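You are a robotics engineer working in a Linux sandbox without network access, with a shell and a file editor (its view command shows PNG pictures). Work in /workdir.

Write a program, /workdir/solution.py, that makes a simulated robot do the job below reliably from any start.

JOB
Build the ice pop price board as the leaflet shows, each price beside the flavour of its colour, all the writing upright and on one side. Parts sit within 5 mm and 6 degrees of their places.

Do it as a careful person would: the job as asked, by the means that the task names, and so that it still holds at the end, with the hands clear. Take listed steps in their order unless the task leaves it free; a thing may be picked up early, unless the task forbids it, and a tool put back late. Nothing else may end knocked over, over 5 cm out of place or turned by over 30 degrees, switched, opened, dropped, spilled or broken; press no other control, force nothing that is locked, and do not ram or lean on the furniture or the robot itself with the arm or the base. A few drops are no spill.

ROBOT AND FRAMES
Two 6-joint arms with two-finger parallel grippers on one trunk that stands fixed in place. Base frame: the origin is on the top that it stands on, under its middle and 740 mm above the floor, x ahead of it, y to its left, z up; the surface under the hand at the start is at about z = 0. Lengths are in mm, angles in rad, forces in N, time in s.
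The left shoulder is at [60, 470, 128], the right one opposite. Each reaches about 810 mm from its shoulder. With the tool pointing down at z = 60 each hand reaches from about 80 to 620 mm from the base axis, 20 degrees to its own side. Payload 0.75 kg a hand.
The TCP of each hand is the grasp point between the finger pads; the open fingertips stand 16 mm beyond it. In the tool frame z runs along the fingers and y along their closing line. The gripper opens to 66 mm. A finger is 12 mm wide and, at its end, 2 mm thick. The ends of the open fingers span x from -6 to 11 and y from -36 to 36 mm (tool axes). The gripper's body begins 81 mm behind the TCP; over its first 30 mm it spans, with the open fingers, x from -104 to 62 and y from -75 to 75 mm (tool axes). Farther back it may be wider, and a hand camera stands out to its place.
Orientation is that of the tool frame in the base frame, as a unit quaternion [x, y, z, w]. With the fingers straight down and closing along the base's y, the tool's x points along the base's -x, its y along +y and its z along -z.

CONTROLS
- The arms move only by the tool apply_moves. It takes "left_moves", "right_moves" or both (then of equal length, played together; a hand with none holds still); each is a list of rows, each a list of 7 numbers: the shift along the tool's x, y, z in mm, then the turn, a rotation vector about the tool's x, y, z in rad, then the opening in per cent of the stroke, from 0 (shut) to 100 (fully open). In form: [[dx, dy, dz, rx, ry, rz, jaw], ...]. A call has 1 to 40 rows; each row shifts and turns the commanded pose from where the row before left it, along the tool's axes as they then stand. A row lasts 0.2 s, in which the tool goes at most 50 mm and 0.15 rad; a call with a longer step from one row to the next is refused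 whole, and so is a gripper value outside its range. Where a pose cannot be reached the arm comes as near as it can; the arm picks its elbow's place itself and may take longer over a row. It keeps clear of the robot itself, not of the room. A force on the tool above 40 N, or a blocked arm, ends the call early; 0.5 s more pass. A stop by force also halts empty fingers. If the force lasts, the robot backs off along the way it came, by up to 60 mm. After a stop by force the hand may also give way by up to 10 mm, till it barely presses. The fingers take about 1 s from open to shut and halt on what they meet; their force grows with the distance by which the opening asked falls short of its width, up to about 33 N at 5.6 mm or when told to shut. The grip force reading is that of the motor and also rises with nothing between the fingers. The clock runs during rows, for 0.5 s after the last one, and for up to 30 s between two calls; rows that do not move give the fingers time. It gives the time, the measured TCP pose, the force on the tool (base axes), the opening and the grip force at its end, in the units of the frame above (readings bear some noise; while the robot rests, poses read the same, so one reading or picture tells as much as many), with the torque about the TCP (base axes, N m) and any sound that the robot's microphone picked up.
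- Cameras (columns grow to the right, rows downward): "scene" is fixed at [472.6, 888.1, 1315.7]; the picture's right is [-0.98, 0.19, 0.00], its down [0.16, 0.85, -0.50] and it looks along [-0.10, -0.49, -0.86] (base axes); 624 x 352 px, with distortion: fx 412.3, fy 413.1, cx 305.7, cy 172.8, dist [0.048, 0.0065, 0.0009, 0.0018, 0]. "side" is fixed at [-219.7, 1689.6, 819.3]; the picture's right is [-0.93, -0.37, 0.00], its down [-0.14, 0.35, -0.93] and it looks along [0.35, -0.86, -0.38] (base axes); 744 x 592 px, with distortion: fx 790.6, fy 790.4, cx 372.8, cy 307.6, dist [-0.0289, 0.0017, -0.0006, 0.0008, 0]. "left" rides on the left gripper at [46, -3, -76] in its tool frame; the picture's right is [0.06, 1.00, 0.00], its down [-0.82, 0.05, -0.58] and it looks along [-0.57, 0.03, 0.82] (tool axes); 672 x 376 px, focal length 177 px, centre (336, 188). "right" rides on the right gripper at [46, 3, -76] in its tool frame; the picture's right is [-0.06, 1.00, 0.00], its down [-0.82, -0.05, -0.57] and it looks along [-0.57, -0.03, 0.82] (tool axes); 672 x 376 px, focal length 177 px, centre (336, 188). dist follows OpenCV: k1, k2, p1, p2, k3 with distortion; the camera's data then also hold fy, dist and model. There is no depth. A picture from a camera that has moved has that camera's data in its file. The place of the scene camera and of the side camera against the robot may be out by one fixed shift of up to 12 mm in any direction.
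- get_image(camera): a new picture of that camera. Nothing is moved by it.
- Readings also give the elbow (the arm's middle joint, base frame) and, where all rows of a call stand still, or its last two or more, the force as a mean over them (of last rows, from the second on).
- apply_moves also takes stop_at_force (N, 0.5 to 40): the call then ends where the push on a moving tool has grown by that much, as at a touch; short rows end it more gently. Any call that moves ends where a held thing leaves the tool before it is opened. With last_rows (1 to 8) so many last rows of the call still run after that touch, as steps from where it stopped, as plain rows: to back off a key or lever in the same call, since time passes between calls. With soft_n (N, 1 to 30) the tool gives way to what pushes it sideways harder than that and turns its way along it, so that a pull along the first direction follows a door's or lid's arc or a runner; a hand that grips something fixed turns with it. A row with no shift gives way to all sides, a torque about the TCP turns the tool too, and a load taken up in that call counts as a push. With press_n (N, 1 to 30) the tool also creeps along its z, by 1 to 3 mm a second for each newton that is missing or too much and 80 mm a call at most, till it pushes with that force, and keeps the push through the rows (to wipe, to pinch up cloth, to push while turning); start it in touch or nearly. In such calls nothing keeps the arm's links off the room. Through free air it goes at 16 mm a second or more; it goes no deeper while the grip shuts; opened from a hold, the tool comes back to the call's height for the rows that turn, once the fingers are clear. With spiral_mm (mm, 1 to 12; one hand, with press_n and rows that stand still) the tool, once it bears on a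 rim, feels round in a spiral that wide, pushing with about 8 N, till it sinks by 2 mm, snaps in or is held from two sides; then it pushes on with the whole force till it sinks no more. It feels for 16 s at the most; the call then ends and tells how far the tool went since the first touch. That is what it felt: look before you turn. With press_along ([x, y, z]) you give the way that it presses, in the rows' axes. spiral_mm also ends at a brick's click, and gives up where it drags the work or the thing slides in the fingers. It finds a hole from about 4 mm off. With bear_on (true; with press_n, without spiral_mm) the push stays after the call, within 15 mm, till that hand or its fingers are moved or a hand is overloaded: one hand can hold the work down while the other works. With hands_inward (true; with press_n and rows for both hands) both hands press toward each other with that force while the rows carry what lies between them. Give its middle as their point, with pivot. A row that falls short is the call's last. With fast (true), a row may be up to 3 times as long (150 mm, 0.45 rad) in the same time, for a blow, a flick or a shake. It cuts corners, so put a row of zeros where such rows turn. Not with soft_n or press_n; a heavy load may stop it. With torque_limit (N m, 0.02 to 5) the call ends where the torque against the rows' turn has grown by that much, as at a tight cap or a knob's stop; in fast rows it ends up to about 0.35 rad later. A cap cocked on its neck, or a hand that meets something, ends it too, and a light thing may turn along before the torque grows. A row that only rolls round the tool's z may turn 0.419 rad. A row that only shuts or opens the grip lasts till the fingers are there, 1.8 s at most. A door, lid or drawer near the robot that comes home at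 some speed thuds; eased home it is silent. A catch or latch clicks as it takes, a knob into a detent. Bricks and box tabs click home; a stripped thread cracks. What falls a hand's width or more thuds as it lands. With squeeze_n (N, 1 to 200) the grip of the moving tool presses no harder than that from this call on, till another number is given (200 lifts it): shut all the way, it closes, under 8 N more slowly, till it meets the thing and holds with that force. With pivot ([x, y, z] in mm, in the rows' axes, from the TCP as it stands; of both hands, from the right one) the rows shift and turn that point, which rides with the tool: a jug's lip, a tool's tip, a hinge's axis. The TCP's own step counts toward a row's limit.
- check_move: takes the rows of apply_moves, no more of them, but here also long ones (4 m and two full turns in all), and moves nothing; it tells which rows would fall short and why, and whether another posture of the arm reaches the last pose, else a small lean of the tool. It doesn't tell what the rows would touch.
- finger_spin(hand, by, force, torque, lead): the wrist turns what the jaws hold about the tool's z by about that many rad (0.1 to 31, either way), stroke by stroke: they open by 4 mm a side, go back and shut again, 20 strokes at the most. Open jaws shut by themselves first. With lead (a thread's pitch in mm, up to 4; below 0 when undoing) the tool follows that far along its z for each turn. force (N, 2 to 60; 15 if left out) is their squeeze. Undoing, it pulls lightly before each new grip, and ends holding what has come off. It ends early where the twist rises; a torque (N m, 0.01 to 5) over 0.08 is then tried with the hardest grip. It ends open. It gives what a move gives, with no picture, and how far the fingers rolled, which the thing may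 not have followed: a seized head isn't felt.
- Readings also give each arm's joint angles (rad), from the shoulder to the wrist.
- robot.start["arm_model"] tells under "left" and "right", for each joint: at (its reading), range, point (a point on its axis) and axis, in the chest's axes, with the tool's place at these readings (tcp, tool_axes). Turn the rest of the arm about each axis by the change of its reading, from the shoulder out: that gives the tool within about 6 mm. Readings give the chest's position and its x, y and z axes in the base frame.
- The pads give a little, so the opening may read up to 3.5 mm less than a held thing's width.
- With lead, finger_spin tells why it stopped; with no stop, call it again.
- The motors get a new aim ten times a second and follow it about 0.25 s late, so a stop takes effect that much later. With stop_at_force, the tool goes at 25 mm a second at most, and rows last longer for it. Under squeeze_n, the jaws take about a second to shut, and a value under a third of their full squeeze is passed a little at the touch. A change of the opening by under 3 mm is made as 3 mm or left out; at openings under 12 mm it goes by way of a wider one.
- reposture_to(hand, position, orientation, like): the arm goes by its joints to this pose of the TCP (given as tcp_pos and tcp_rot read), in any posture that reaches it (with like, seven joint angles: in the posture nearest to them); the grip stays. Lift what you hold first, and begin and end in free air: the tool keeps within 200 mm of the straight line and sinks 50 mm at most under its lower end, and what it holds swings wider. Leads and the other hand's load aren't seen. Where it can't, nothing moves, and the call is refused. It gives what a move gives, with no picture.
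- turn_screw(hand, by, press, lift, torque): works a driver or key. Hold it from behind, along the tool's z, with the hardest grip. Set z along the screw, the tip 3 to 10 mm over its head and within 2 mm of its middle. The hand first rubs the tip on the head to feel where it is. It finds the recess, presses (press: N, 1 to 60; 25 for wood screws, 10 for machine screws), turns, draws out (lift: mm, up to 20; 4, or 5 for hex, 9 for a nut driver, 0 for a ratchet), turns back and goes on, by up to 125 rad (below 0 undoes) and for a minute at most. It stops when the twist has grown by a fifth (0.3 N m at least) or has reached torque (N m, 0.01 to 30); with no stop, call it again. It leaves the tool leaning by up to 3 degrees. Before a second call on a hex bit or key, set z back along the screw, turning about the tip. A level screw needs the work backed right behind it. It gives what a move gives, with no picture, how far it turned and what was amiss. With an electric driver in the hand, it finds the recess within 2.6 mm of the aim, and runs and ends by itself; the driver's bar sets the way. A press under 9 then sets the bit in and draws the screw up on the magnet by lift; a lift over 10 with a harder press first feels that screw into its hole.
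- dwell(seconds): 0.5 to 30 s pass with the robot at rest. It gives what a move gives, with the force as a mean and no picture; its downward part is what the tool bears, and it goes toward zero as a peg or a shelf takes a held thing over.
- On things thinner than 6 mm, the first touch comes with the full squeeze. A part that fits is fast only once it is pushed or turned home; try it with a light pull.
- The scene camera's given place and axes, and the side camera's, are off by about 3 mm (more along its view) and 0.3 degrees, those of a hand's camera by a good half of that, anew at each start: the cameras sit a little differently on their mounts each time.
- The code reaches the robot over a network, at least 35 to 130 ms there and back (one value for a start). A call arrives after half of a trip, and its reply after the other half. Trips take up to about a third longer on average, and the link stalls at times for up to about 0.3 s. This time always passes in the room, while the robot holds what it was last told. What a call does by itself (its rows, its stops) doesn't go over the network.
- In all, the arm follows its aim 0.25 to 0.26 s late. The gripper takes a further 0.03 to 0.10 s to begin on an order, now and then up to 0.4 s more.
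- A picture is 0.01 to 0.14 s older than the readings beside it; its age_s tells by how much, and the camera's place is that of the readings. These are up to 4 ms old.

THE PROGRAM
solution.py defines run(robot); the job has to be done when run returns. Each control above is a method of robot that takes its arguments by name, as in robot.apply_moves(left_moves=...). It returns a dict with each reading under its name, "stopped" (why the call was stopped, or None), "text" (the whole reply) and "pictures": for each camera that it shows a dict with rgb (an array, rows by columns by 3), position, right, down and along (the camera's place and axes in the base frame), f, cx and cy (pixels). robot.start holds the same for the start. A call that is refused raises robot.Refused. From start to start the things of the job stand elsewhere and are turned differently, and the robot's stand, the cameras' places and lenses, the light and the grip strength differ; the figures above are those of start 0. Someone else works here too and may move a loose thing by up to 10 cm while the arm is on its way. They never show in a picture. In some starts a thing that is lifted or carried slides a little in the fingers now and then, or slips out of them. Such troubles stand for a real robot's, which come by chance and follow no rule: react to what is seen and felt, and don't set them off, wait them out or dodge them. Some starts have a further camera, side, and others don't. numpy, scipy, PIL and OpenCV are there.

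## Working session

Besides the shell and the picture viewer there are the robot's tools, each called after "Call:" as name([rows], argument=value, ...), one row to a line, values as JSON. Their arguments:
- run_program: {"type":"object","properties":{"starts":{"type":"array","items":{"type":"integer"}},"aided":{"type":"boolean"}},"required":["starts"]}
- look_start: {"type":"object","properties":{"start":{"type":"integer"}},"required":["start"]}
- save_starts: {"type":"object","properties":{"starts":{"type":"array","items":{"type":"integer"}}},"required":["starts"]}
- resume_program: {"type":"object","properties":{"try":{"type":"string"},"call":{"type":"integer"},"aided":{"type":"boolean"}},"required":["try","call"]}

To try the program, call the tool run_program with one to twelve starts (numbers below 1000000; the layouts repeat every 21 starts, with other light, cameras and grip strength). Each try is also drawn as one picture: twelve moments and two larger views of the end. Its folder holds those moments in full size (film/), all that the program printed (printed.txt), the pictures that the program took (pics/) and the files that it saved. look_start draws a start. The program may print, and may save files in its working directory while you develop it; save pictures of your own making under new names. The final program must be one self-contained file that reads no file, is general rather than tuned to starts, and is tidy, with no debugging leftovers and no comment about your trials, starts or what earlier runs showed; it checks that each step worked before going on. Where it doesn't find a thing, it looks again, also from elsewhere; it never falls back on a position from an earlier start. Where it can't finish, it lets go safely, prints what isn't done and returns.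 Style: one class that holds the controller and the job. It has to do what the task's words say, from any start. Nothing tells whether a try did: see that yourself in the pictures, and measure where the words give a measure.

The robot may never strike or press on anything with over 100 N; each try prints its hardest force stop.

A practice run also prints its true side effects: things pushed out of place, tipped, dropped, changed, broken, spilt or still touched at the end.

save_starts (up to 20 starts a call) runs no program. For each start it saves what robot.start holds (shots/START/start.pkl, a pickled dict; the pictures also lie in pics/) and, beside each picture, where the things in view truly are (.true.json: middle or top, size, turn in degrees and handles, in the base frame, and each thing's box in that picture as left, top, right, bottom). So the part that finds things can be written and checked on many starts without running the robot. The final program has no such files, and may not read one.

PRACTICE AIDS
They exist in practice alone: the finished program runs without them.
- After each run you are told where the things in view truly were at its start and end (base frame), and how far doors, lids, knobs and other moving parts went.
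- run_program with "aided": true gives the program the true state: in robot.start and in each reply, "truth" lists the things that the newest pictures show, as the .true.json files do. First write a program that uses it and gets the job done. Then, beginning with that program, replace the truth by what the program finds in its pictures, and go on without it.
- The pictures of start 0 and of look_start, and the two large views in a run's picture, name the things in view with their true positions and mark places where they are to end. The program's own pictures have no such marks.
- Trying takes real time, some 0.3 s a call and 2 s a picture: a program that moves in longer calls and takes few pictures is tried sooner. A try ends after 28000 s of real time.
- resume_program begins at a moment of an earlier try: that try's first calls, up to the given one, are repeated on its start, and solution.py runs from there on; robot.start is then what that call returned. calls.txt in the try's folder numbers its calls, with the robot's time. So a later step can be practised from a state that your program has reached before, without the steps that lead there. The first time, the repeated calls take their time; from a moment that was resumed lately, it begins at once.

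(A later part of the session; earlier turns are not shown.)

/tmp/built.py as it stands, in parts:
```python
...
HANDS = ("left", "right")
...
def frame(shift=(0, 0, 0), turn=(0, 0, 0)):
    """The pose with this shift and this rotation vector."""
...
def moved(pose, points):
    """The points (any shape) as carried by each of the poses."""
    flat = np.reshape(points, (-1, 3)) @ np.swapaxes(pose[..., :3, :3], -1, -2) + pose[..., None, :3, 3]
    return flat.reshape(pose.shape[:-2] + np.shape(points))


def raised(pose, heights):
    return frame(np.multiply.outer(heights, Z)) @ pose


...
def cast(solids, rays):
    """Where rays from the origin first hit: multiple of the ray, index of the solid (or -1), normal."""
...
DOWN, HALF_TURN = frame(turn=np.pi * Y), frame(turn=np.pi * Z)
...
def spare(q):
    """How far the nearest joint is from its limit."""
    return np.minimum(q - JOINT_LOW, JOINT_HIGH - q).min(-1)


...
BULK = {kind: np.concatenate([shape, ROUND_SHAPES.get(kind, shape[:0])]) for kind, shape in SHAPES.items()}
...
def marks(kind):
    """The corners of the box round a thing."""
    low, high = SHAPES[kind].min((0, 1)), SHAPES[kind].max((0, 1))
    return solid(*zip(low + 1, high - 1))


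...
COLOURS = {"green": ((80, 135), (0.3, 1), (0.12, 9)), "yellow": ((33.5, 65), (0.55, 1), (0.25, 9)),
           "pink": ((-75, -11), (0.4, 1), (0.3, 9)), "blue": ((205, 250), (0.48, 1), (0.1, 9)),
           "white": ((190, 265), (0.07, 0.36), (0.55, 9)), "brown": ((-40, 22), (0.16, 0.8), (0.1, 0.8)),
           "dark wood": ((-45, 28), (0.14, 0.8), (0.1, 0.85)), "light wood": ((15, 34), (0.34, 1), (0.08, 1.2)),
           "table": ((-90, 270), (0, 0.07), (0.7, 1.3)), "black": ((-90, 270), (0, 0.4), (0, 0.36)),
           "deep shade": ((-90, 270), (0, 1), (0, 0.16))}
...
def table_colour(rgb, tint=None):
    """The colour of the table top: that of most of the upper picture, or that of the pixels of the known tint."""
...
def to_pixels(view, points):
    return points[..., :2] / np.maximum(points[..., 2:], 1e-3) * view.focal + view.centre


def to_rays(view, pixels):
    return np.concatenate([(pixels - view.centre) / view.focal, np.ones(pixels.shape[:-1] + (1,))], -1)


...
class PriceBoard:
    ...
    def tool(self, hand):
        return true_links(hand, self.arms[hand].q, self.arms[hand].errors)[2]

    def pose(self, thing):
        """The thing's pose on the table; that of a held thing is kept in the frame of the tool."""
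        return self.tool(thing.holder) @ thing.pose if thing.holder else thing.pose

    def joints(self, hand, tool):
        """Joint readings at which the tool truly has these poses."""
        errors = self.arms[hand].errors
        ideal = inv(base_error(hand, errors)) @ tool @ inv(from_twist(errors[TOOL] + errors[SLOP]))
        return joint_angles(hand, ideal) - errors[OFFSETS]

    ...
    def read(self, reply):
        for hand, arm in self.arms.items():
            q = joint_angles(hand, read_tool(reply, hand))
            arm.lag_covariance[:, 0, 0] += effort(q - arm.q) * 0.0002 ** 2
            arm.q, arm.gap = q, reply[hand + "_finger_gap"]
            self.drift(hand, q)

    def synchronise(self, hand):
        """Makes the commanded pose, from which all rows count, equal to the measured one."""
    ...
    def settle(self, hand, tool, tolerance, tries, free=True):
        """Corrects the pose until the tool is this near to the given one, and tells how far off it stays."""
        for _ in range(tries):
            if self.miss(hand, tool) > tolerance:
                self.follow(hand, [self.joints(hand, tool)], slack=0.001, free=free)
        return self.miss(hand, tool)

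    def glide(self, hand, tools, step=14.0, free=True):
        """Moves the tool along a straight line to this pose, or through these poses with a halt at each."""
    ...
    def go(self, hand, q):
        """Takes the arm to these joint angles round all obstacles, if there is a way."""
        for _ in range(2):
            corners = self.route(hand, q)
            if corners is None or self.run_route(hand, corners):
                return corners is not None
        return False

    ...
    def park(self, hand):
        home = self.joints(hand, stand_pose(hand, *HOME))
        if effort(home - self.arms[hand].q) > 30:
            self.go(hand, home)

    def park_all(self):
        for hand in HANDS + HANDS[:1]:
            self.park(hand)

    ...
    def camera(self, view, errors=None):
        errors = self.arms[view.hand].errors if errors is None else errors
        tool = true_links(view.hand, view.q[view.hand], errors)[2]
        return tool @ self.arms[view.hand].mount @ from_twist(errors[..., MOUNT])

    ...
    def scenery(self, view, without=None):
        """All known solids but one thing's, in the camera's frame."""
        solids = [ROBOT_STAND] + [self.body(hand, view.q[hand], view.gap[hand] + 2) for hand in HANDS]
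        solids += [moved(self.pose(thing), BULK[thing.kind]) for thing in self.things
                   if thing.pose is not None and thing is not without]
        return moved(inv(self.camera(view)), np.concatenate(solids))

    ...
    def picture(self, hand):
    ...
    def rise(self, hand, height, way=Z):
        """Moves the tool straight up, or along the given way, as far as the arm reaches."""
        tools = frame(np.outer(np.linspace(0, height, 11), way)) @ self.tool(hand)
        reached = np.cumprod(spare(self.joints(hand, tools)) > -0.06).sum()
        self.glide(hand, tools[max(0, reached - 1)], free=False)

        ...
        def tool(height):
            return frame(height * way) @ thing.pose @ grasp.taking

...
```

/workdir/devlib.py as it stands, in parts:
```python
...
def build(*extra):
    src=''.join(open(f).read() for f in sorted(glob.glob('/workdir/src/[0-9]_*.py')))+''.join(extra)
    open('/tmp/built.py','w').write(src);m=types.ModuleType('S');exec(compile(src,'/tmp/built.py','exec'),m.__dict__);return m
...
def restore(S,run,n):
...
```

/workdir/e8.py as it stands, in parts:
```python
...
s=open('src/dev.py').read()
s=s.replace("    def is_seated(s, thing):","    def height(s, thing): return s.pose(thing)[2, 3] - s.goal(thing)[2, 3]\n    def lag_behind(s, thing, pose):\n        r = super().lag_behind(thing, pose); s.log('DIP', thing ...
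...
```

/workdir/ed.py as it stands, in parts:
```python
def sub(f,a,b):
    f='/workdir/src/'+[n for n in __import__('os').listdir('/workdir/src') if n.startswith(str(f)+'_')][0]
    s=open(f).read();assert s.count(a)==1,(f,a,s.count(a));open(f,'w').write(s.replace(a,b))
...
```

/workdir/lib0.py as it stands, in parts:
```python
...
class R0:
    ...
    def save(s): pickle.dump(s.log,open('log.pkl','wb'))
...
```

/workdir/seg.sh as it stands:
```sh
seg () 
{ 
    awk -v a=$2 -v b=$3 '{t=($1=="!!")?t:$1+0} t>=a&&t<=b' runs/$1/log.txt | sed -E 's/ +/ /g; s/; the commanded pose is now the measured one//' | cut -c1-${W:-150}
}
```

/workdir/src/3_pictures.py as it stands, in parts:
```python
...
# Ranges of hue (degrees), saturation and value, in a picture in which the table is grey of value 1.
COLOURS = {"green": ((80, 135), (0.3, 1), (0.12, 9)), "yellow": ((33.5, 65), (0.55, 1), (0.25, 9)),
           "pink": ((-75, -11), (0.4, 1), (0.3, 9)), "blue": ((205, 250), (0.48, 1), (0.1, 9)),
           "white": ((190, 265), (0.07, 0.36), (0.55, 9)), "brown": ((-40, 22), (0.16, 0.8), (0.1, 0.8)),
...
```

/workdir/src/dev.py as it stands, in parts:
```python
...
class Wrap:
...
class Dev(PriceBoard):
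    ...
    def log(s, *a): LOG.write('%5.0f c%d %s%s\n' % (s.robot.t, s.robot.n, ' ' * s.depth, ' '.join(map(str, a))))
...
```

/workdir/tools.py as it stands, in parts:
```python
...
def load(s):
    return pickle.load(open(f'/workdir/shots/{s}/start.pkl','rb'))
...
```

View /workdir/v/g.png

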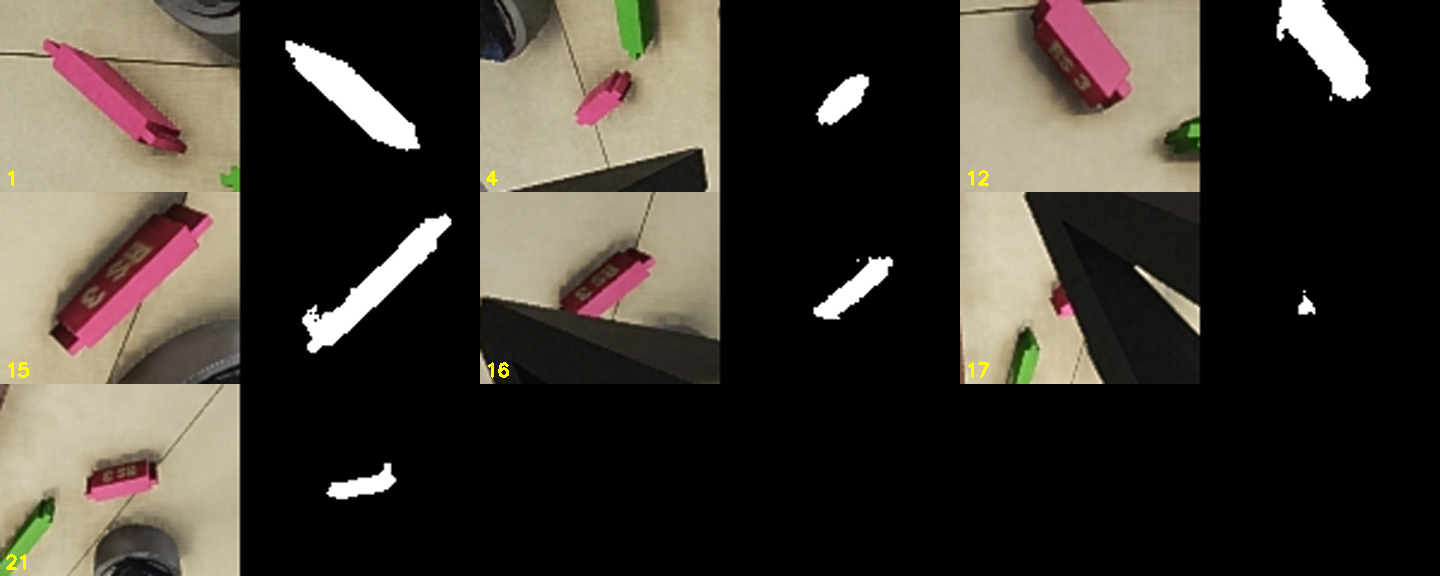

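```bash
cd /workdir && export OMP_NUM_THREADS=1 OPENBLAS_NUM_THREADS=1; ls runs | tr '\n' ' '; cat > cs.py <<'EOF'
# colour statistics of faces over many runs
import sys
from devlib import *
S=build();out=[]
for d in sorted(glob.glob('runs/01[3-9]_start*')+glob.glob('runs/012_start*')):
    fs=sorted(glob.glob(d+'/s[0-9]*.pkl'))
    if not fs: continue
    for f in fs[:24:2]+fs[24::12]:
        try: b=restore(S,d[5:],int(f[-7:-4]))
        except Exception as e: print(d,e);break
        v=b.picture(b.hand);tab=S.table_colour(b.rgb,b.arms[b.hand].tint)
        hsv=cv2.cvtColor((cv2.GaussianBlur(b.rgb.astype(np.float32),(3,3),.5)/tab).astype(np.float32),cv2.COLOR_RGB2HSV);hsv[...,0]=(hsv[...,0]+90)%360-90
        C=b.camera(v)
        for t in b.things:
            if t.pose is None or t.kind=='leaflet' or S.norm(b.pose(t)[:3,3]-C[:3,3])>400: continue
            rel=S.inv(C)@b.pose(t);pts=S.moved(rel,S.marks(t.kind))
            if (pts[:,2]<10).any(): continue
            u=S.to_pixels(v,pts);lo=np.clip(u.min(0),4,(667,371));hi=np.clip(u.max(0),4,(667,371))
            px=np.random.uniform(lo,hi,(120,2)).round();own=S.moved(rel,S.BULK[t.kind]);sol=np.concatenate([own,b.scenery(v,t)])
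            ok=np.ones(len(px),bool);n0=None
            for o in((0,0),(3,0),(-3,0),(0,3),(0,-3)):
                dep,ix,nm=S.cast(sol,S.to_rays(v,px+o));ok&=(ix>=0)&(ix<len(own))
                if n0 is None:n0=nm
                ok&=(nm*n0).sum(1)>.9
            for p,n in zip(px[ok].astype(int),n0[ok]): out.append((d[5:],t.colour,*hsv[p[1],p[0]],(C[:3,:3]@n)[2]))
pickle.dump(out,open('cs.pkl','wb'));print(len(out))
EOF
timeout 550 python cs.py
```

```text
002_start0 003_start1 003_start18 003_start4 004_start1 005_start0 005_start10 005_start11 005_start12 005_start16 005_start19 005_start2 005_start3 005_start5 005_start6 005_start7 005_start9 006_start0 007_start5 008_start5 009_start0 009_start1 009_start14 009_start5 010_start5 011_start5 012_start13 012_start2 013_start23 013_start24 013_start25 013_start27 013_start28 013_start29 014_start25 015_start30 015_start31 015_start32 015_start33 015_start34 015_start35 015_start36 015_start37 015_start38 015_start40 015_start43 016_start25 017_start31 017_start32 017_start35 017_start36 017_start38 017_start40 68255
```

```bash
cd /workdir && cat > cs2.py <<'EOF'
from devlib import *
S=build();out=pickle.load(open('cs.pkl','rb'));run=np.array([o[0] for o in out]);col=np.array([o[1] for o in out]);A=np.array([o[2:] for o in out])
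def inr(a,c): 
    R=S.COLOURS[c];return np.all([(a[:,i]>=R[i][0])&(a[:,i]<=R[i][1]) for i in range(3)],0)
cols=['green','yellow','pink','blue','white','brown','dark wood','light wood']
print(' '*12,*['%10s'%c for c in cols])
for r in sorted(set(run)):
    print(r,*['%10.2f'%inr(A[(run==r)&(col==c)&(A[:,3]<.5)],c).mean() if ((run==r)&(col==c)&(A[:,3]<.5)).sum()>15 else ' '*10 for c in cols])
im=np.full((900,1500,3),255,np.uint8)
C=dict(green=(0,160,0),yellow=(220,200,0),pink=(255,0,160),blue=(0,0,255),white=(120,200,255),brown=(0,0,0));C['dark wood']=(130,70,20);C['light wood']=(255,140,0)
for i in np.random.permutation(len(A)):
    h,s,v,_=A[i]
    if -60<h<70:
        cv2.circle(im,(int((h+60)/130*740),int(880-s*860)),1,C[col[i]],-1)
        cv2.circle(im,(760+int((h+60)/130*740),int(880-v/1.3*860)),1,C[col[i]],-1)
for h in range(-60,71,10):
    for o in(0,760):cv2.putText(im,str(h),(o+int((h+60)/130*740)-8,896),0,.4,(0,0,0))
for s in np.arange(0,1.01,.1):cv2.putText(im,'%.1f'%s,(0,int(880-s*860)),0,.4,(0,0,0))
for s in np.arange(0,1.31,.1):cv2.putText(im,'%.1f'%s,(760,int(880-s/1.3*860)),0,.4,(0,0,0))
save('g',im)
EOF
python cs2.py
```

```text
                  green     yellow       pink       blue      white      brown  dark wood light wood
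012_start13       0.83       0.90       0.76       0.91       0.18       0.75       0.93       0.94
012_start2       0.84       0.71       0.31       0.88       0.16       0.66       0.88       0.97
013_start23       0.76       0.87       0.51                  0.11       0.59       0.89       0.88
013_start24       0.90       0.96       0.81       1.00       0.48       0.89       0.96       0.95
013_start25       0.86       0.92       0.60       0.84       0.03       0.75       0.98       0.96
013_start27       0.84       0.79       0.90       1.00       0.00       0.70       0.98       0.98
013_start28       0.87       0.74       0.86       0.97       0.56       0.76       0.92       0.93
013_start29       0.92       0.92       0.56       0.83       0.00       0.60       0.92       0.96
015_start30       0.82       0.94       0.75       0.87       0.17       0.67       0.94       0.96
015_start33       0.94       0.93       0.89       0.81       0.42       0.84       0.95       0.95
015_start34       0.59       0.88       0.70       0.88       0.50       0.71       0.95       0.95
015_start35       0.84       0.91       0.54       0.85       0.31       0.64       0.90       0.99
015_start36                  0.96       0.35       0.93       0.00       0.81       0.98       0.84
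015_start37       0.89       0.88       0.70       0.75       0.30       0.71       0.92       0.99
015_start40       0.92       0.94       0.72       1.00       0.33       0.86       0.98       0.93
015_start43       0.79       0.83       0.64       0.89       0.21       0.69       1.00       0.98
017_start31       0.92       0.94       0.79       0.97       0.46       0.81       0.97       0.95
017_start32       0.93       0.87       0.89       0.91       0.01       0.80       0.95       0.92
017_start35       0.86       0.99       0.90       0.71       0.09       0.38       1.00       1.00
017_start36       0.97       0.83       0.60                  0.12       0.90       0.92       0.92
017_start38       0.99       0.99       0.80       1.00       0.12       0.64       1.00       0.91
017_start40       0.90       1.00       0.79       0.98       0.56       0.85       0.78       0.91
```

View /workdir/v/g.png

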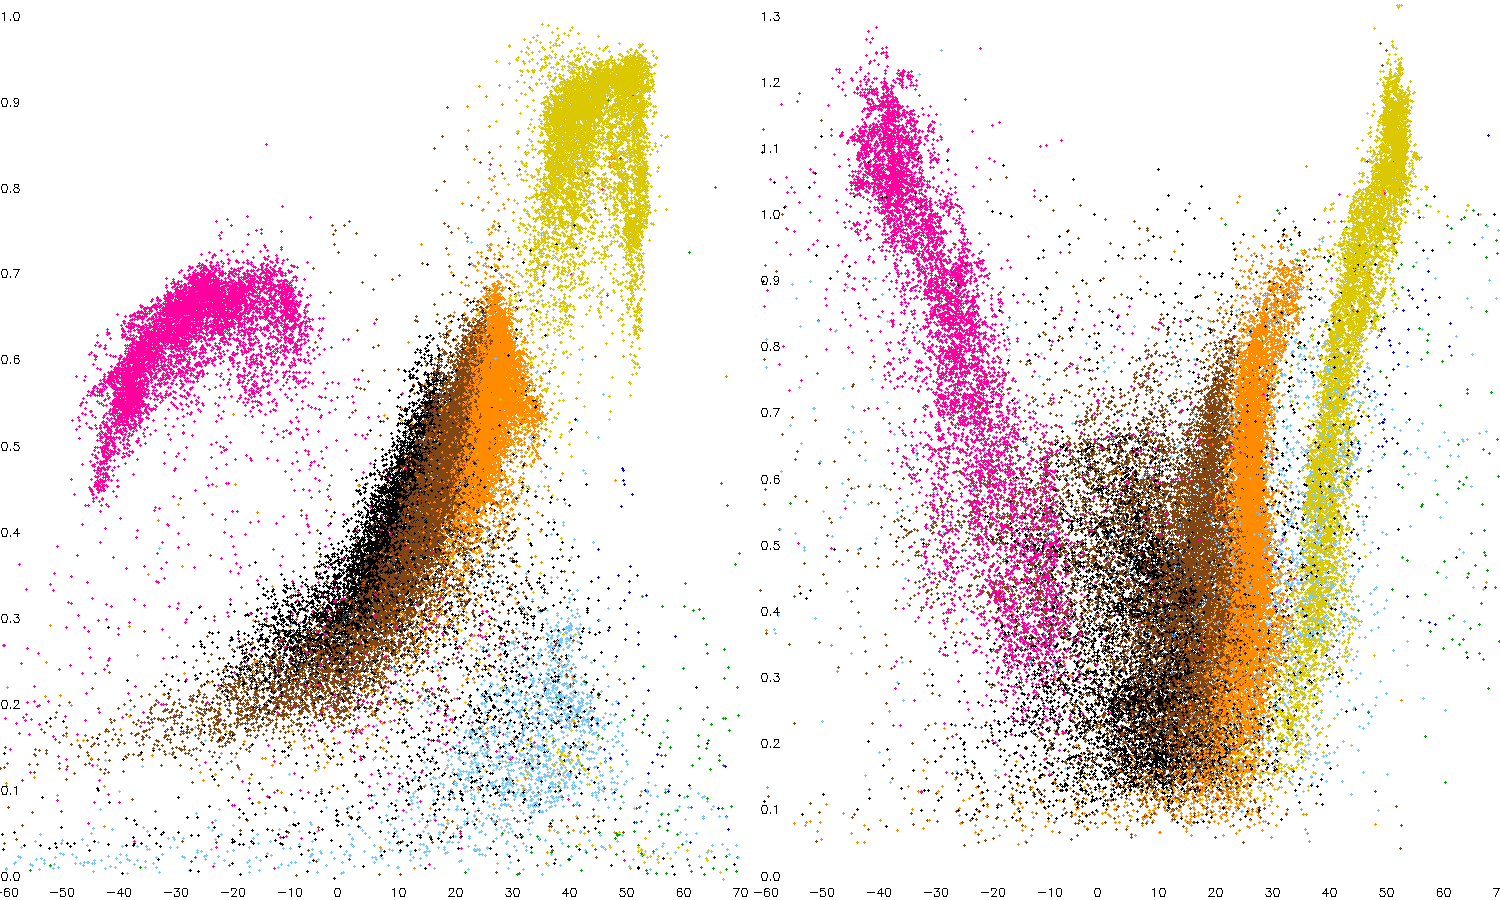

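```bash
cd /workdir && for s in 31 32 36 40; do echo $s $(grep DIP runs/017_start$s/log.txt | awk '{print $NF}'); done; . ./seg.sh; seg 017_start31 535 615 | cut -c1-190; grep -c '!!' runs/017_start*/log.txt
```

```text
31 0.4 0.1 1.4 15.1 1.2 1.5 2.4 -1.1 2.6 3.1 2.4 -1.5 2.9 0.1 2.2
32 1.0 -0.6 4.1 0.3 1.6 0.3 1.5 -0.9 -0.7 -0.7 0.1 -0.3 -0.1 0.6
36 0.0 1.4 2.2 0.1 4.2 0.5 -2.2 -1.2 1.7 0.4 -1.0 -0.2 1.5 1.2
40 31.4 31.3 31.0 2.3 0.7 1.2 -1.6 2.0 1.5 1.2 0.2 2.4 0.7 2.7 -0.3 3.9 15.0 1.1
 536 c287 mv r 1 z 248 miss 0.0 -0.8 0.7 | 0.3 F 0 2 1
 537 c288 mv r 1 z 247 miss 0.1 0.8 -0.4 | 0.3 F 1 3 1
 541 c289 mv r 17 z 206 miss 0.1 0.7 -1.2 | 0.4 F -0 -1 1
 541 c290 pic 104 left ok 4 bad HELD 0.85/17 d 1.2 0.1 0.4 | -0.0 -0.2 0.0
 541 c291 pic 105 right ok 4 bad p1:0.55/50/1 HELD 0.95/65 d -1.2 0.1 -0.7 | 0.1 0.1 -0.1
 541 c291 grip -1.4 -0.0 1.4 | -0.1 0.2 -0.0 gap 16.8 to goal 1.4 0.8 0.0 | 0.1 -0.2 0.3 h 112.8
 541 c291 DIP brown tile -1.1
 543 c292 mv r 3 z 167 miss 0.3 0.9 -1.7 | 0.2 F 0 1 2
 543 c292 LET_GO brown tile 
 546 c294 mv r 7 z 261 miss -0.6 0.2 -0.6 | 0.2 F -1 -4 -2
 552 c296 pic 106 right ok 8 bad
 552 c296 SEAT brown tile 0.8 -0.1 -0.0 | 0.3 -0.3 0.9
 552 c296 INSTALL yellow slat
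 552 c296 SEAT yellow slat -241.3 -125.6 -104.4 | 0.1 -0.1 -69.6
 552 c296 faces yellow slat {1: (0.73, 0.009), -1: (0.67, 0.214)} True None
 552 c296 plan 2.0 left None cpu 3
 552 c296 PICK left yellow slat -15.0 0.0 29.0 | 177.3 0.0 31.3 lean 0 open 34
 561 c299 pic 107 left ok 3 bad foot:0.43/12/2
 562 c300 mv l 2 z 63 miss -1.4 -0.2 -0.1 | 0.3 F 1 -1 1
 564 c301 mv l 3 z 29 miss -0.0 0.4 0.1 | 0.2 F 1 -1 2
 566 c303 TROUBLE the fingers didn't close on the yellow slat as they should
 566 c303 WITHDRAW
 568 c304 mv l 3 z 59 miss -0.7 0.1 0.2 | 0.3 F 0 2 -3
 569 c305 mv l 3 z 87 miss -0.3 0.2 -1.2 | 0.4 F -1 1 -2
 569 c305 LOCATE yellow slat
 573 c307 pic 108 left ok 5 bad foot:0.58/29/4 ys:0.00/34/0
 579 c309 pic 109 left ok 0 bad ws:0.58/11/1 ys:0.00/74/0
 579 c309 SEEK yellow slat
 588 c313 pic 110 left ok 3 bad bs:0.51/23/1
 592 c314 mv l 11 z 144 miss -1.2 0.8 1.5 | 0.4 F 2 -2 1
 592 c315 pic 111 left ok 2 bad foot:0.54/20/1
 598 c317 pic 112 left ok 1 bad foot:0.53/13/1
 600 c318 mv l 4 z 135 miss -1.0 -1.9 1.9 | 0.2 F -1 -2 0
 600 c319 pic 113 left ok 2 bad
 600 c319 RECOGNISE yellow slat 
 606 c321 pic 114 left ok 3 bad
 606 c321 FOUND yellow slat 182.9 232.2 16.0 x 1.00 0.05 0.00 z -0.00 0.00 1.00
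 606 c321 SEAT yellow slat -170.0 -78.5 -104.3 | -0.1 -0.1 109.1
 609 c322 mv l 10 z 95 miss -2.1 0.6 0.5 | 0.7 F 1 -1 0
 609 c323 pic 115 left ok 8 bad
 609 c323 turn yellow slat -1 -1 1
 609 c323 faces yellow slat {-1: (0.99, 0.244)} True like 0.93 0.16 ref 0.67
 609 c323 plan 0.8 left None cpu 4
 609 c323 PICK left yellow slat 0.0 0.0 22.0 | 0.0 180.0 0.0 lean 0 open 34
runs/017_start31/log.txt:2
runs/017_start32/log.txt:1
runs/017_start35/log.txt:0
runs/017_start36/log.txt:1
runs/017_start38/log.txt:0
runs/017_start40/log.txt:4
```

```bash
cd /workdir && grep -n "DIP post" runs/017_start40/log.txt | head -3; awk '/INSTALL post/{c++} c==1' runs/017_start40/log.txt | cut -c1-170 | head -120
```

```text
109:  222 c119   DIP post 3 31.4
124:  232 c131   DIP post 3 31.3
136:  240 c140   DIP post 3 31.0
  186 c93 INSTALL post 3
  186 c93  SEAT post 3 186.9 -94.9 -2.6 | 0.2 0.0 33.2
  186 c93  plan 1.4 left None cpu 0
  186 c93  PICK left post 3 0.0 0.0 138.0 | 110.4 -110.4 29.6 lean 0 open 42
  195 c96   pic 44 left ok 5 bad
  196 c97     mv l 3 z 202 miss 1.7 -0.8 -7.6 | 0.9 F 4 -6 1
  197 c98     mv l 1 z 205 miss -0.3 -0.3 -4.5 | 0.6 F 1 -1 -2
  198 c99     mv l 1 z 209 miss 1.4 -0.8 -0.9 | 0.4 F 1 0 -2
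  199 c100     mv l 1 z 212 miss -0.2 0.2 2.1 | 0.1 F -2 2 -3
  201 c101     mv l 3 z 178 miss -0.9 -1.1 2.4 | 0.2 F 3 -4 2
  202 c102     mv l 1 z 177 miss -1.0 -0.8 1.7 | 0.1 F 4 -4 1
  205 c104     mv l 8 z 280 miss 0.0 1.0 3.3 | 0.5 F -4 6 -4
  205 c104  INSERT post 3
  213 c107   pic 45 right ok 3 bad HELD 0.78/62 d 0.6 -1.5 0.1 | 0.1 -0.6 -0.1
  213 c108   pic 46 left ok 5 bad HELD 0.86/64 d 0.1 0.5 -0.3 | -0.1 -0.0 -0.3
  213 c108   grip 0.6 -0.0 -1.0 | -0.3 -0.0 -0.5 gap 25.0 to goal -0.4 1.9 0.0 | -0.1 -0.4 -0.2 h 61.4
  215 c109     mv l 2 z 216 miss -1.4 1.3 -1.8 | 0.6 F 2 -4 1
  215 c110   pic 47 right ok 3 bad HELD 0.87/71 d -0.1 -0.7 -0.6 | -0.3 0.1 0.1
  215 c111   pic 48 left ok 6 bad p3:0.60/65/1 HELD 0.60/65 d -0.0 0.1 0.3 | 0.1 0.0 -0.0
  215 c111   grip 0.9 -0.0 -1.3 | -0.3 -0.3 -0.4 gap 25.0 to goal -0.1 0.9 0.0 | -0.2 -0.5 0.0 h 36.7
  216 c112     mv l 1 z 213 miss -0.2 0.1 -1.3 | 0.2 F 0 -4 1
  217 c113     mv l 1 z 213 miss 0.5 0.6 -1.2 | 0.2 F -2 4 -2
  218 c114     mv l 1 z 213 miss 0.5 0.6 -1.2 | 0.2 F -1 3 -1
  219 c115     mv l 1 z 216 miss -0.0 -0.1 1.5 | 0.3 F -3 5 -3
  220 c116     mv l 1 z 216 miss -0.0 -0.1 1.5 | 0.3 F -2 5 -2
  222 c117     mv l 6 z 212 miss -0.9 -9.3 32.2 | 4.9 F 1 -2 18
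  222 c118   pic 49 right ok 3 bad HELD 0.96/67 d 1.8 12.6 -0.4 | 5.1 -0.4 -0.3
  222 c119   pic 50 left ok 7 bad HELD 0.90/77 d 0.5 0.8 -1.0 | 0.6 -0.3 -0.0
  222 c119   grip 0.9 -0.0 -2.8 | -0.7 5.4 -0.9 gap 25.0 to goal -2.9 -6.8 -0.0 | 1.2 1.0 -0.5 h 31.0
  222 c119   DIP post 3 31.4
  224 c120     mv l 3 z 247 miss -0.9 -1.1 -0.8 | 0.2 F -2 6 -3
  225 c121     mv l 3 z 216 miss 0.6 -4.0 -4.5 | 0.5 F 2 -6 1
  225 c122   pic 51 right ok 3 bad HELD 0.80/71 d -1.1 -1.4 -0.1 | -0.4 0.2 -0.0
  225 c123   pic 52 left ok 7 bad HELD 0.87/81 d -0.4 -0.8 -0.2 | -0.4 0.2 -0.1
  225 c123   grip 1.2 -0.1 -2.9 | -0.4 4.6 -0.8 gap 25.0 to goal 0.0 -4.6 -0.0 | -0.4 0.1 0.2 h 34.6
  227 c124     mv l 1 z 215 miss 0.1 0.1 -1.5 | 0.3 F 2 -5 1
  228 c125     mv l 1 z 215 miss 0.5 0.5 -1.3 | 0.1 F -1 3 -2
  229 c126     mv l 1 z 218 miss 1.6 -0.2 2.1 | 0.4 F -1 4 -2
  230 c127     mv l 1 z 219 miss 1.4 -0.2 2.4 | 0.3 F -2 3 -1
  230 c128     mv l 1 z 218 miss 1.0 -0.1 2.3 | 0.2 F 1 -0 0
  232 c129     mv l 6 z 211 miss -0.3 -7.8 29.6 | 4.0 F 1 -2 17
  232 c130   pic 53 right ok 3 bad HELD 0.98/66 d 1.8 12.0 2.0 | 5.1 -0.4 -0.3
  232 c131   pic 54 left ok 7 bad HELD 0.93/54 d 0.2 0.0 -0.5 | 0.2 -0.1 -0.1
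  232 c131   grip -0.2 0.0 -1.8 | -0.6 9.8 -1.3 gap 25.0 to goal -0.5 -5.0 -0.0 | 1.4 0.4 -0.6 h 30.9
  232 c131   DIP post 3 31.3
  234 c132     mv l 3 z 248 miss -0.8 -0.6 1.5 | 0.3 F -0 0 -2
  236 c133     mv l 3 z 217 miss -0.4 -1.6 -2.0 | 0.2 F 2 -6 1
  236 c134   pic 55 right ok 3 bad HELD 0.86/74 d -0.5 -1.6 0.0 | -0.8 0.1 0.0
  236 c135   pic 56 left ok 7 bad HELD 0.91/70 d 0.0 -0.1 -0.3 | 0.1 0.0 0.0
  236 c135   grip 0.2 0.0 -1.7 | -0.6 9.2 -1.3 gap 25.0 to goal -0.6 -2.5 -0.0 | -0.6 -0.0 -0.0 h 37.0
  237 c136     mv l 1 z 214 miss 0.9 1.6 -1.0 | 0.4 F 1 -1 -0
  238 c137     mv l 1 z 215 miss -0.7 0.1 0.0 | 0.3 F -1 3 -2
  240 c138     mv l 6 z 209 miss 0.6 -8.5 29.4 | 3.9 F 2 -1 15
  240 c139   pic 57 right ok 3 bad HELD 0.88/67 d -0.6 11.8 1.2 | 5.3 0.3 -0.3
  240 c140   pic 58 left ok 7 bad HELD 0.98/79 d 0.3 1.1 -0.1 | 0.4 -0.1 -0.1
  240 c140   grip -0.6 0.0 -1.6 | -0.3 14.9 -1.5 gap 25.0 to goal -2.3 -4.2 -0.0 | 2.1 1.2 -0.5 h 30.3
  240 c140   DIP post 3 31.0
  242 c141     mv l 3 z 246 miss -0.4 -0.6 0.4 | 0.3 F 1 0 -3
  243 c142     mv l 3 z 220 miss -2.0 0.1 1.8 | 0.6 F 1 -5 -0
  243 c143   pic 59 right ok 3 bad HELD 0.90/76 d -0.9 -0.2 -0.2 | -0.1 0.2 -0.1
  243 c144   pic 60 left ok 6 bad HELD 0.95/75 d -0.2 -0.7 0.1 | -0.3 0.2 -0.1
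  243 c144   grip -0.5 0.1 -1.5 | 0.0 14.6 -1.4 gap 25.0 to goal -3.5 0.2 -0.0 | -0.2 0.5 0.3 h 41.0
  244 c145     mv l 1 z 215 miss -2.0 0.8 1.2 | 0.5 F 1 -3 1
  246 c146     mv l 1 z 216 miss -0.3 0.9 2.2 | 0.2 F -0 3 -3
  246 c147     mv l 1 z 217 miss -0.8 0.7 2.4 | 0.2 F -2 3 0
  248 c148     mv l 1 z 214 miss 1.1 -0.2 0.3 | 0.1 F -1 0 -1
  248 c149     mv l 1 z 213 miss 1.1 -1.1 -0.8 | 0.3 F -0 2 0
  250 c150     mv l 5 z 181 miss 0.8 -0.9 2.0 | 0.3 F 1 -1 1
  250 c151   pic 61 right ok 3 bad HELD 0.87/52 d -0.0 1.5 -0.3 | 0.6 0.0 -0.1
  250 c152   pic 62 left ok 7 bad HELD 0.95/74 d -0.1 -0.7 0.1 | -0.3 0.1 0.0
  250 c152   grip -0.5 0.1 -1.2 | 0.1 15.0 -1.4 gap 25.0 to goal 0.4 0.3 0.0 | 0.3 0.2 0.3 h 2.2
  250 c152   DIP post 3 2.3
  252 c153     mv l 1 z 179 miss 0.1 -1.5 6.2 | 0.7 F -0 -0 6
  252 c153   LET_GO post 3  
  255 c155      mv l 6 z 261 miss -0.0 -0.3 -0.7 | 0.5 F 0 1 -2
  262 c157  pic 63 left ok 5 bad
  262 c157  SEAT post 3 -0.0 0.0 0.1 | -0.1 0.0 -0.1
```

```bash
cd /workdir && cat > ps.py <<'EOF'
import glob,re,sys
for d in sorted(sum((glob.glob('runs/%s_start*'%r) for r in sys.argv[1:]),[])):
    try: L=open(d+'/log.txt').read().split('\n')
    except: continue
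    cur=None;out=[]
    for l in L:
        m=re.search(r'INSERT (.*)',l)
        if m: cur=m.group(1).strip();n=0
        m=re.search(r'mv . (\d+) z \S+ miss (\S+) (\S+) (\S+) ',l)
        if m and cur and int(m.group(1))>=3 and float(m.group(4))>9: n+=1
        if 'LET_GO' in l and cur:
            if cur.startswith(('post','head')): out.append('%s:%d'%(cur[0],n))
            cur=None
    print(d[5:],*out)
EOF
python ps.py 012 013 015 017
```

```text
012_start13 p:0 p:0 p:0 h:0
012_start2 p:0 p:0 p:0
013_start23 p:0 p:0 p:0 h:0
013_start24 p:0 p:0 p:0 h:0
013_start25 p:0 p:0 p:0 h:0
013_start27 p:0 p:0 p:0 h:0
013_start28 p:0 p:0 p:0 h:0
013_start29 p:0 p:0 p:0 h:0
015_start30 p:0 p:0 p:1 h:0
015_start31
015_start32
015_start33 p:0 p:0 p:0 h:0
015_start34 p:0 p:0 p:0 h:0
015_start35 p:1 p:3 p:0 h:4 h:0
015_start36 p:0 p:0 p:0
015_start37 p:0 p:0 p:0 h:0
015_start38
015_start40 p:0 p:0 p:0
015_start43 p:2 p:0 p:0 h:0
017_start31 p:0 p:0 p:0 h:0
017_start32 p:0 p:0 p:0 h:0
017_start35
017_start36 p:0 p:0 p:0 h:0
017_start38
017_start40 p:3 p:0 p:0 h:0
```

```bash
cd /workdir && cat mk.py ed.py && cat > src/x_exp.py <<'EOF'


def run(robot):
    b = Dev(Wrap(robot)); rng = np.random.default_rng(1); b.clutter = b.clutter[:0]; out = []
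    for hand in HANDS: b.synchronise(hand)
    b.park_all()
    for hand in HANDS:
        side = 1 if hand == 'left' else -1; n = 0
        while n < 18:
            T = frame((rng.uniform(170, 380), side * rng.uniform(-100, 200), rng.uniform(265, 290)), rng.uniform(-3, 3) * Z) @ DOWN @ frame(turn=rng.uniform(-.6, .6) * Y)
            if spare(b.joints(hand, raised(T, np.array([-5, 25.])))).min() < .15 or not b.go(hand, b.joints(hand, raised(T, 25))): continue
            tip = inv(T) @ frame(T[:3, 3] - 100 * Z)
            def off(h): return (b.tool(hand) @ tip)[:3, 3] - (raised(T, h) @ tip)[:3, 3]
            mode = n % 3; n += 1; c0 = b.robot.n; t0 = b.robot.t
            b.glide(hand, raised(T, 9))
            if mode == 0: b.settle(hand, raised(T, 5), 1.0, 5); last = off(5)
            elif mode == 1:
                for k in range(5):
                    b.glide(hand, raised(T, np.array([12, 3.] if k else [3.])), step=5); last = off(3)
                    if norm(last[:2]) < 1.0: break
            else:
                shift = np.zeros(3)
                for k in range(5):
                    b.glide(hand, frame(shift) @ raised(T, np.array([12, 3.] if k else [3.])), step=5, free=k == 0); last = off(3)
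                    if norm(last[:2]) < 1.0: break
                    if k: shift -= last * .8
            b.glide(hand, (frame(shift) if mode == 2 else np.eye(4)) @ raised(T, -3), step=7, free=False)
            out.append((hand, mode, b.robot.n - c0, b.robot.t - t0, *last, *off(-3)))
            b.rise(hand, 30)
        b.park(hand)
    pickle.dump(out, open('exp.pkl', 'wb'))
EOF
python mk.py src/x_exp.py
```

```text
import glob,sys
src=''.join(open(f).read() for f in sorted(glob.glob('/workdir/src/[0-9]_*.py')))
if 'final' not in sys.argv: src+=open('/workdir/src/dev.py').read()
for f in sys.argv[1:]:
    if f.endswith('.py'): src+=open(f).read()
compile(src,'s','exec');open('/workdir/solution.py','w').write(src);print(len(src.splitlines()),'lines')
def sub(f,a,b):
    f='/workdir/src/'+[n for n in __import__('os').listdir('/workdir/src') if n.startswith(str(f)+'_')][0]
    s=open(f).read();assert s.count(a)==1,(f,a,s.count(a));open(f,'w').write(s.replace(a,b))
def between(f,a,z,b):
    f='/workdir/src/'+[n for n in __import__('os').listdir('/workdir/src') if n.startswith(str(f)+'_')][0]
    s=open(f).read();assert s.count(a)==1,(f,a,s.count(a));i=s.index(a);j=s.index(z,i) if z else len(s);open(f,'w').write(s[:i]+b+s[j:])
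1967 lines
```

Call:
run_program(starts=[40,35,43], aided=true)

```text
start 40: the program crashed; ended at 2 s after 2 calls; force stops 0; side effects: none; picture: runs/018_start40/film.png
truly, at the start (base frame, mm): price board foot middle [268.0, -63.0, 20.0], turned 56.0 degrees; grooved post middle [475.0, 77.0, 110.0], turned -90.0 degrees; grooved post middle [475.0, 7.0, 110.0], turned -90.0 degrees; grooved post middle [474.0, -63.0, 110.0], turned -90.0 degrees; coconut slat middle [338.0, 249.0, 16.0], turned -97.0 degrees; white price tile middle [219.0, -291.0, 16.0], turned -81.0 degrees; strawberry slat middle [496.0, 348.0, 16.0], turned -95.0 degrees; pink price tile middle [39.0, -308.0, 16.0], turned -161.0 degrees; mango slat middle [155.0, 252.0, 16.0], turned 131.0 degrees; yellow price tile middle [288.0, -334.0, 16.0], turned 103.0 degrees; chocolate slat middle [413.0, 282.0, 16.0], turned 98.0 degrees; brown price tile middle [450.0, -299.0, 16.0], turned -120.0 degrees; lime slat middle [252.0, 257.0, 16.0], turned -95.0 degrees; green price tile middle [442.0, -420.0, 16.0], turned -148.0 degrees; headboard middle [557.0, -68.0, 39.0], turned 85.0 degrees; post block middle [475.0, 7.0, 19.0], turned -90.0 degrees
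truly, at the end (base frame, mm): price board foot middle [268.0, -63.0, 20.0], turned 56.0 degrees; grooved post middle [475.0, 77.0, 110.0], turned -90.0 degrees; grooved post middle [475.0, 7.0, 110.0], turned -90.0 degrees; grooved post middle [474.0, -63.0, 110.0], turned -90.0 degrees; coconut slat middle [338.0, 249.0, 16.0], turned -97.0 degrees; white price tile middle [219.0, -291.0, 16.0], turned -81.0 degrees; strawberry slat middle [496.0, 348.0, 16.0], turned -95.0 degrees; pink price tile middle [39.0, -308.0, 16.0], turned -161.0 degrees; mango slat middle [155.0, 252.0, 16.0], turned 131.0 degrees; yellow price tile middle [288.0, -334.0, 16.0], turned 103.0 degrees; chocolate slat middle [413.0, 282.0, 16.0], turned 98.0 degrees; brown price tile middle [450.0, -299.0, 16.0], turned -120.0 degrees; lime slat middle [252.0, 257.0, 16.0], turned -95.0 degrees; green price tile middle [442.0, -420.0, 16.0], turned -148.0 degrees; headboard middle [557.0, -68.0, 39.0], turned 85.0 degrees; post block middle [475.0, 7.0, 19.0], turned -90.0 degrees
Traceback (most recent call last):
  File "solution.py", line 1942, in run
    b.park_all()
    ~~~~~~~~~~^^
  File "solution.py", line 915, in park_all
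    self.park(hand)
    ~~~~~~~~~^^^^^^
  File "solution.py", line 911, in park
    self.go(hand, home)
    ~~~~~~~^^^^^^^^^^^^
  File "solution.py", line 895, in go
    corners = self.route(hand, q)
  File "solution.py", line 844, in route
    end_room = self.room(hand, ends, *obstacles)[:, None]
               ~~~~~~~~~^^^^^^^^^^^^^^^^^^^^^^^^
  File "solution.py", line 736, in room
    return np.array([own] + [separation(body[:, 1:], solids) for solids in obstacles])
                             ~~~~~~~~~~^^^^^^^^^^^^^^^^^^^^^
  File "solution.py", line 117, in separation
    apart = np.maximum(low - fixed.max(1), fixed.min(1) - high).max(-1)
                             ~~~~~~~~~^^^
numpy.exceptions.AxisError: axis 1 is out of bounds for array of dimension 1

start 35: the program crashed; ended at 2 s after 2 calls; force stops 0; side effects: none; picture: runs/018_start35/film.png
truly, at the start (base frame, mm): price board foot middle [301.0, -64.0, 20.0], turned 100.0 degrees; grooved post middle [490.0, -13.0, 110.0], turned -101.0 degrees; grooved post middle [477.0, -82.0, 110.0], turned -101.0 degrees; grooved post middle [465.0, -151.0, 110.0], turned -101.0 degrees; coconut slat middle [141.0, 269.0, 16.0], turned -61.0 degrees; white price tile middle [130.0, -193.0, 16.0], turned -117.0 degrees; strawberry slat middle [432.0, 172.0, 16.0], turned 90.0 degrees; pink price tile middle [179.0, -374.0, 16.0], turned -61.0 degrees; mango slat middle [238.0, 237.0, 16.0], turned -90.0 degrees; yellow price tile middle [270.0, -516.0, 16.0], turned 174.0 degrees; chocolate slat middle [433.0, 382.0, 16.0], turned -41.0 degrees; brown price tile middle [281.0, -325.0, 16.0], turned 44.0 degrees; lime slat middle [95.0, 44.0, 16.0], turned 105.0 degrees;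 green price tile middle [290.0, -423.0, 16.0], turned -1.0 degrees; headboard middle [552.0, -319.0, 39.0], turned -15.0 degrees; post block middle [477.0, -82.0, 19.0], turned -101.0 degrees
truly, at the end (base frame, mm): price board foot middle [301.0, -64.0, 20.0], turned 100.0 degrees; grooved post middle [490.0, -13.0, 110.0], turned -101.0 degrees; grooved post middle [477.0, -82.0, 110.0], turned -101.0 degrees; grooved post middle [465.0, -151.0, 110.0], turned -101.0 degrees; coconut slat middle [141.0, 269.0, 16.0], turned -61.0 degrees; white price tile middle [130.0, -193.0, 16.0], turned -117.0 degrees; strawberry slat middle [432.0, 172.0, 16.0], turned 90.0 degrees; pink price tile middle [179.0, -374.0, 16.0], turned -61.0 degrees; mango slat middle [238.0, 237.0, 16.0], turned -90.0 degrees; yellow price tile middle [270.0, -516.0, 16.0], turned 174.0 degrees; chocolate slat middle [433.0, 382.0, 16.0], turned -41.0 degrees; brown price tile middle [281.0, -325.0, 16.0], turned 44.0 degrees; lime slat middle [95.0, 44.0, 16.0], turned 105.0 degrees; green price tile middle [290.0, -423.0, 16.0], turned -1.0 degrees; headboard middle [552.0, -319.0, 39.0], turned -15.0 degrees; post block middle [477.0, -82.0, 19.0], turned -101.0 degrees
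Traceback (most recent call last):
  File "solution.py", line 1942, in run
    b.park_all()
    ~~~~~~~~~~^^
  File "solution.py", line 915, in park_all
    self.park(hand)
    ~~~~~~~~~^^^^^^
  File "solution.py", line 911, in park
    self.go(hand, home)
    ~~~~~~~^^^^^^^^^^^^
  File "solution.py", line 895, in go
    corners = self.route(hand, q)
  File "solution.py", line 844, in route
    end_room = self.room(hand, ends, *obstacles)[:, None]
               ~~~~~~~~~^^^^^^^^^^^^^^^^^^^^^^^^
  File "solution.py", line 736, in room
    return np.array([own] + [separation(body[:, 1:], solids) for solids in obstacles])
                             ~~~~~~~~~~^^^^^^^^^^^^^^^^^^^^^
  File "solution.py", line 117, in separation
    apart = np.maximum(low - fixed.max(1), fixed.min(1) - high).max(-1)
                             ~~~~~~~~~^^^
numpy.exceptions.AxisError: axis 1 is out of bounds for array of dimension 1

start 43: the program crashed; ended at 2 s after 2 calls; force stops 0; side effects: none; picture: runs/018_start43/film.png
truly, at the start (base frame, mm): price board foot middle [300.0, 42.0, 20.0], turned -90.0 degrees; grooved post middle [526.0, 102.0, 110.0], turned -115.0 degrees; grooved post middle [496.0, 39.0, 110.0], turned -115.0 degrees; grooved post middle [466.0, -24.0, 110.0], turned -115.0 degrees; coconut slat middle [306.0, 372.0, 16.0], turned -81.0 degrees; white price tile middle [306.0, -348.0, 16.0], turned 99.0 degrees; strawberry slat middle [477.0, 292.0, 16.0], turned -92.0 degrees; pink price tile middle [95.0, -204.0, 16.0], turned 101.0 degrees; mango slat middle [230.0, 392.0, 16.0], turned 89.0 degrees; yellow price tile middle [572.0, -329.0, 16.0], turned 109.0 degrees; chocolate slat middle [397.0, 322.0, 16.0], turned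 95.0 degrees; brown price tile middle [172.0, -150.0, 16.0], turned 85.0 degrees; lime slat middle [63.0, 135.0, 16.0], turned 77.0 degrees; green price tile middle [363.0, -234.0, 16.0], turned -153.0 degrees; headboard middle [454.0, -275.0, 39.0], turned -87.0 degrees; post block middle [496.0, 39.0, 19.0], turned -115.0 degrees
truly, at the end (base frame, mm): price board foot middle [300.0, 42.0, 20.0], turned -90.0 degrees; grooved post middle [526.0, 102.0, 110.0], turned -115.0 degrees; grooved post middle [496.0, 39.0, 110.0], turned -115.0 degrees; grooved post middle [466.0, -24.0, 110.0], turned -115.0 degrees; coconut slat middle [306.0, 372.0, 16.0], turned -81.0 degrees; white price tile middle [306.0, -348.0, 16.0], turned 99.0 degrees; strawberry slat middle [477.0, 292.0, 16.0], turned -92.0 degrees; pink price tile middle [95.0, -204.0, 16.0], turned 101.0 degrees; mango slat middle [230.0, 392.0, 16.0], turned 89.0 degrees; yellow price tile middle [572.0, -329.0, 16.0], turned 109.0 degrees; chocolate slat middle [397.0, 322.0, 16.0], turned 95.0 degrees; brown price tile middle [172.0, -150.0, 16.0], turned 85.0 degrees; lime slat middle [63.0, 135.0, 16.0], turned 77.0 degrees; green price tile middle [363.0, -234.0, 16.0], turned -153.0 degrees; headboard middle [454.0, -275.0, 39.0], turned -87.0 degrees; post block middle [496.0, 39.0, 19.0], turned -115.0 degrees
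Traceback (most recent call last):
  File "solution.py", line 1942, in run
    b.park_all()
    ~~~~~~~~~~^^
  File "solution.py", line 915, in park_all
    self.park(hand)
    ~~~~~~~~~^^^^^^
  File "solution.py", line 911, in park
    self.go(hand, home)
    ~~~~~~~^^^^^^^^^^^^
  File "solution.py", line 895, in go
    corners = self.route(hand, q)
  File "solution.py", line 844, in route
    end_room = self.room(hand, ends, *obstacles)[:, None]
               ~~~~~~~~~^^^^^^^^^^^^^^^^^^^^^^^^
  File "solution.py", line 736, in room
    return np.array([own] + [separation(body[:, 1:], solids) for solids in obstacles])
                             ~~~~~~~~~~^^^^^^^^^^^^^^^^^^^^^
  File "solution.py", line 117, in separation
    apart = np.maximum(low - fixed.max(1), fixed.min(1) - high).max(-1)
                             ~~~~~~~~~^^^
numpy.exceptions.AxisError: axis 1 is out of bounds for array of dimension 1
```

```bash
cd /workdir && sed -i 's/b.clutter = b.clutter\[:0\]/b.clutter = np.array([solid((-80, 800), 750, (0, 80)), solid((430, 800), 750, (0, 215))])/' src/x_exp.py && python - <<'EOF'
from ed import *
sub(3,'"pink": ((-75, -11), (0.4, 1), (0.3, 9))','"pink": ((-75, 0), (0.42, 1), (0.15, 9))')
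sub(3,'"yellow": ((33.5, 65), (0.55, 1), (0.25, 9))','"yellow": ((33.5, 65), (0.55, 1), (0.15, 9))')
EOF
python mk.py src/x_exp.py; export OMP_NUM_THREADS=1 OPENBLAS_NUM_THREADS=1; python r3.py 017_start38:47 79 -93 | tail -5; python r3.py 017_start35:45 179 -374
```

```text
1967 lines
[ 80. -91.   0.] agree 0.79 [0.95, 0.88]
[ 78. -92.   0.] agree 0.56 [0.37, 0.42]
[-12. 617.   0.] agree 0.55 [0.72]
[  5. 631.   0.] agree 0.34 [0.39]
[ -0. 712.   0.] agree 0.22 [0.05]
12 right 403 hsv [325.32   0.58   1.01] [216.  85. 129.] [213. 201. 169.]
17 right 383 hsv [323.27   0.55   1.07] [220.  93. 137.] [207. 195. 164.]
19 right 363 hsv [321.98   0.55   1.03] [219.  94. 139.] [212. 200. 169.]
21 right 358 hsv [325.43   0.59   1.03] [203.  78. 121.] [197. 186. 157.]
22 right 460 hsv [350.17   0.67   0.68] [138.  42.  48.] [202. 190. 160.]
24 right 450 hsv [12.87  0.06  0.15] [30. 27. 22.] [202. 190. 160.]
26 left 506 hsv [345.49   0.67   0.63] [144.  45.  58.] [230. 221. 188.]
[]
[ 181. -376.   -0.] agree 0.86 [1.0, 0.64]
[ 184. -381.    0.] agree 0.79 [1.0, 0.92]
[ 180. -370.    0.] agree 0.51 [0.66, 0.77]
[-24. 711.   0.] agree 0.14 [0.17]
[ -2. 703.   0.] agree 0.20 [0.2]
[-10. 624.   0.] agree 0.11 [0.16]
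```

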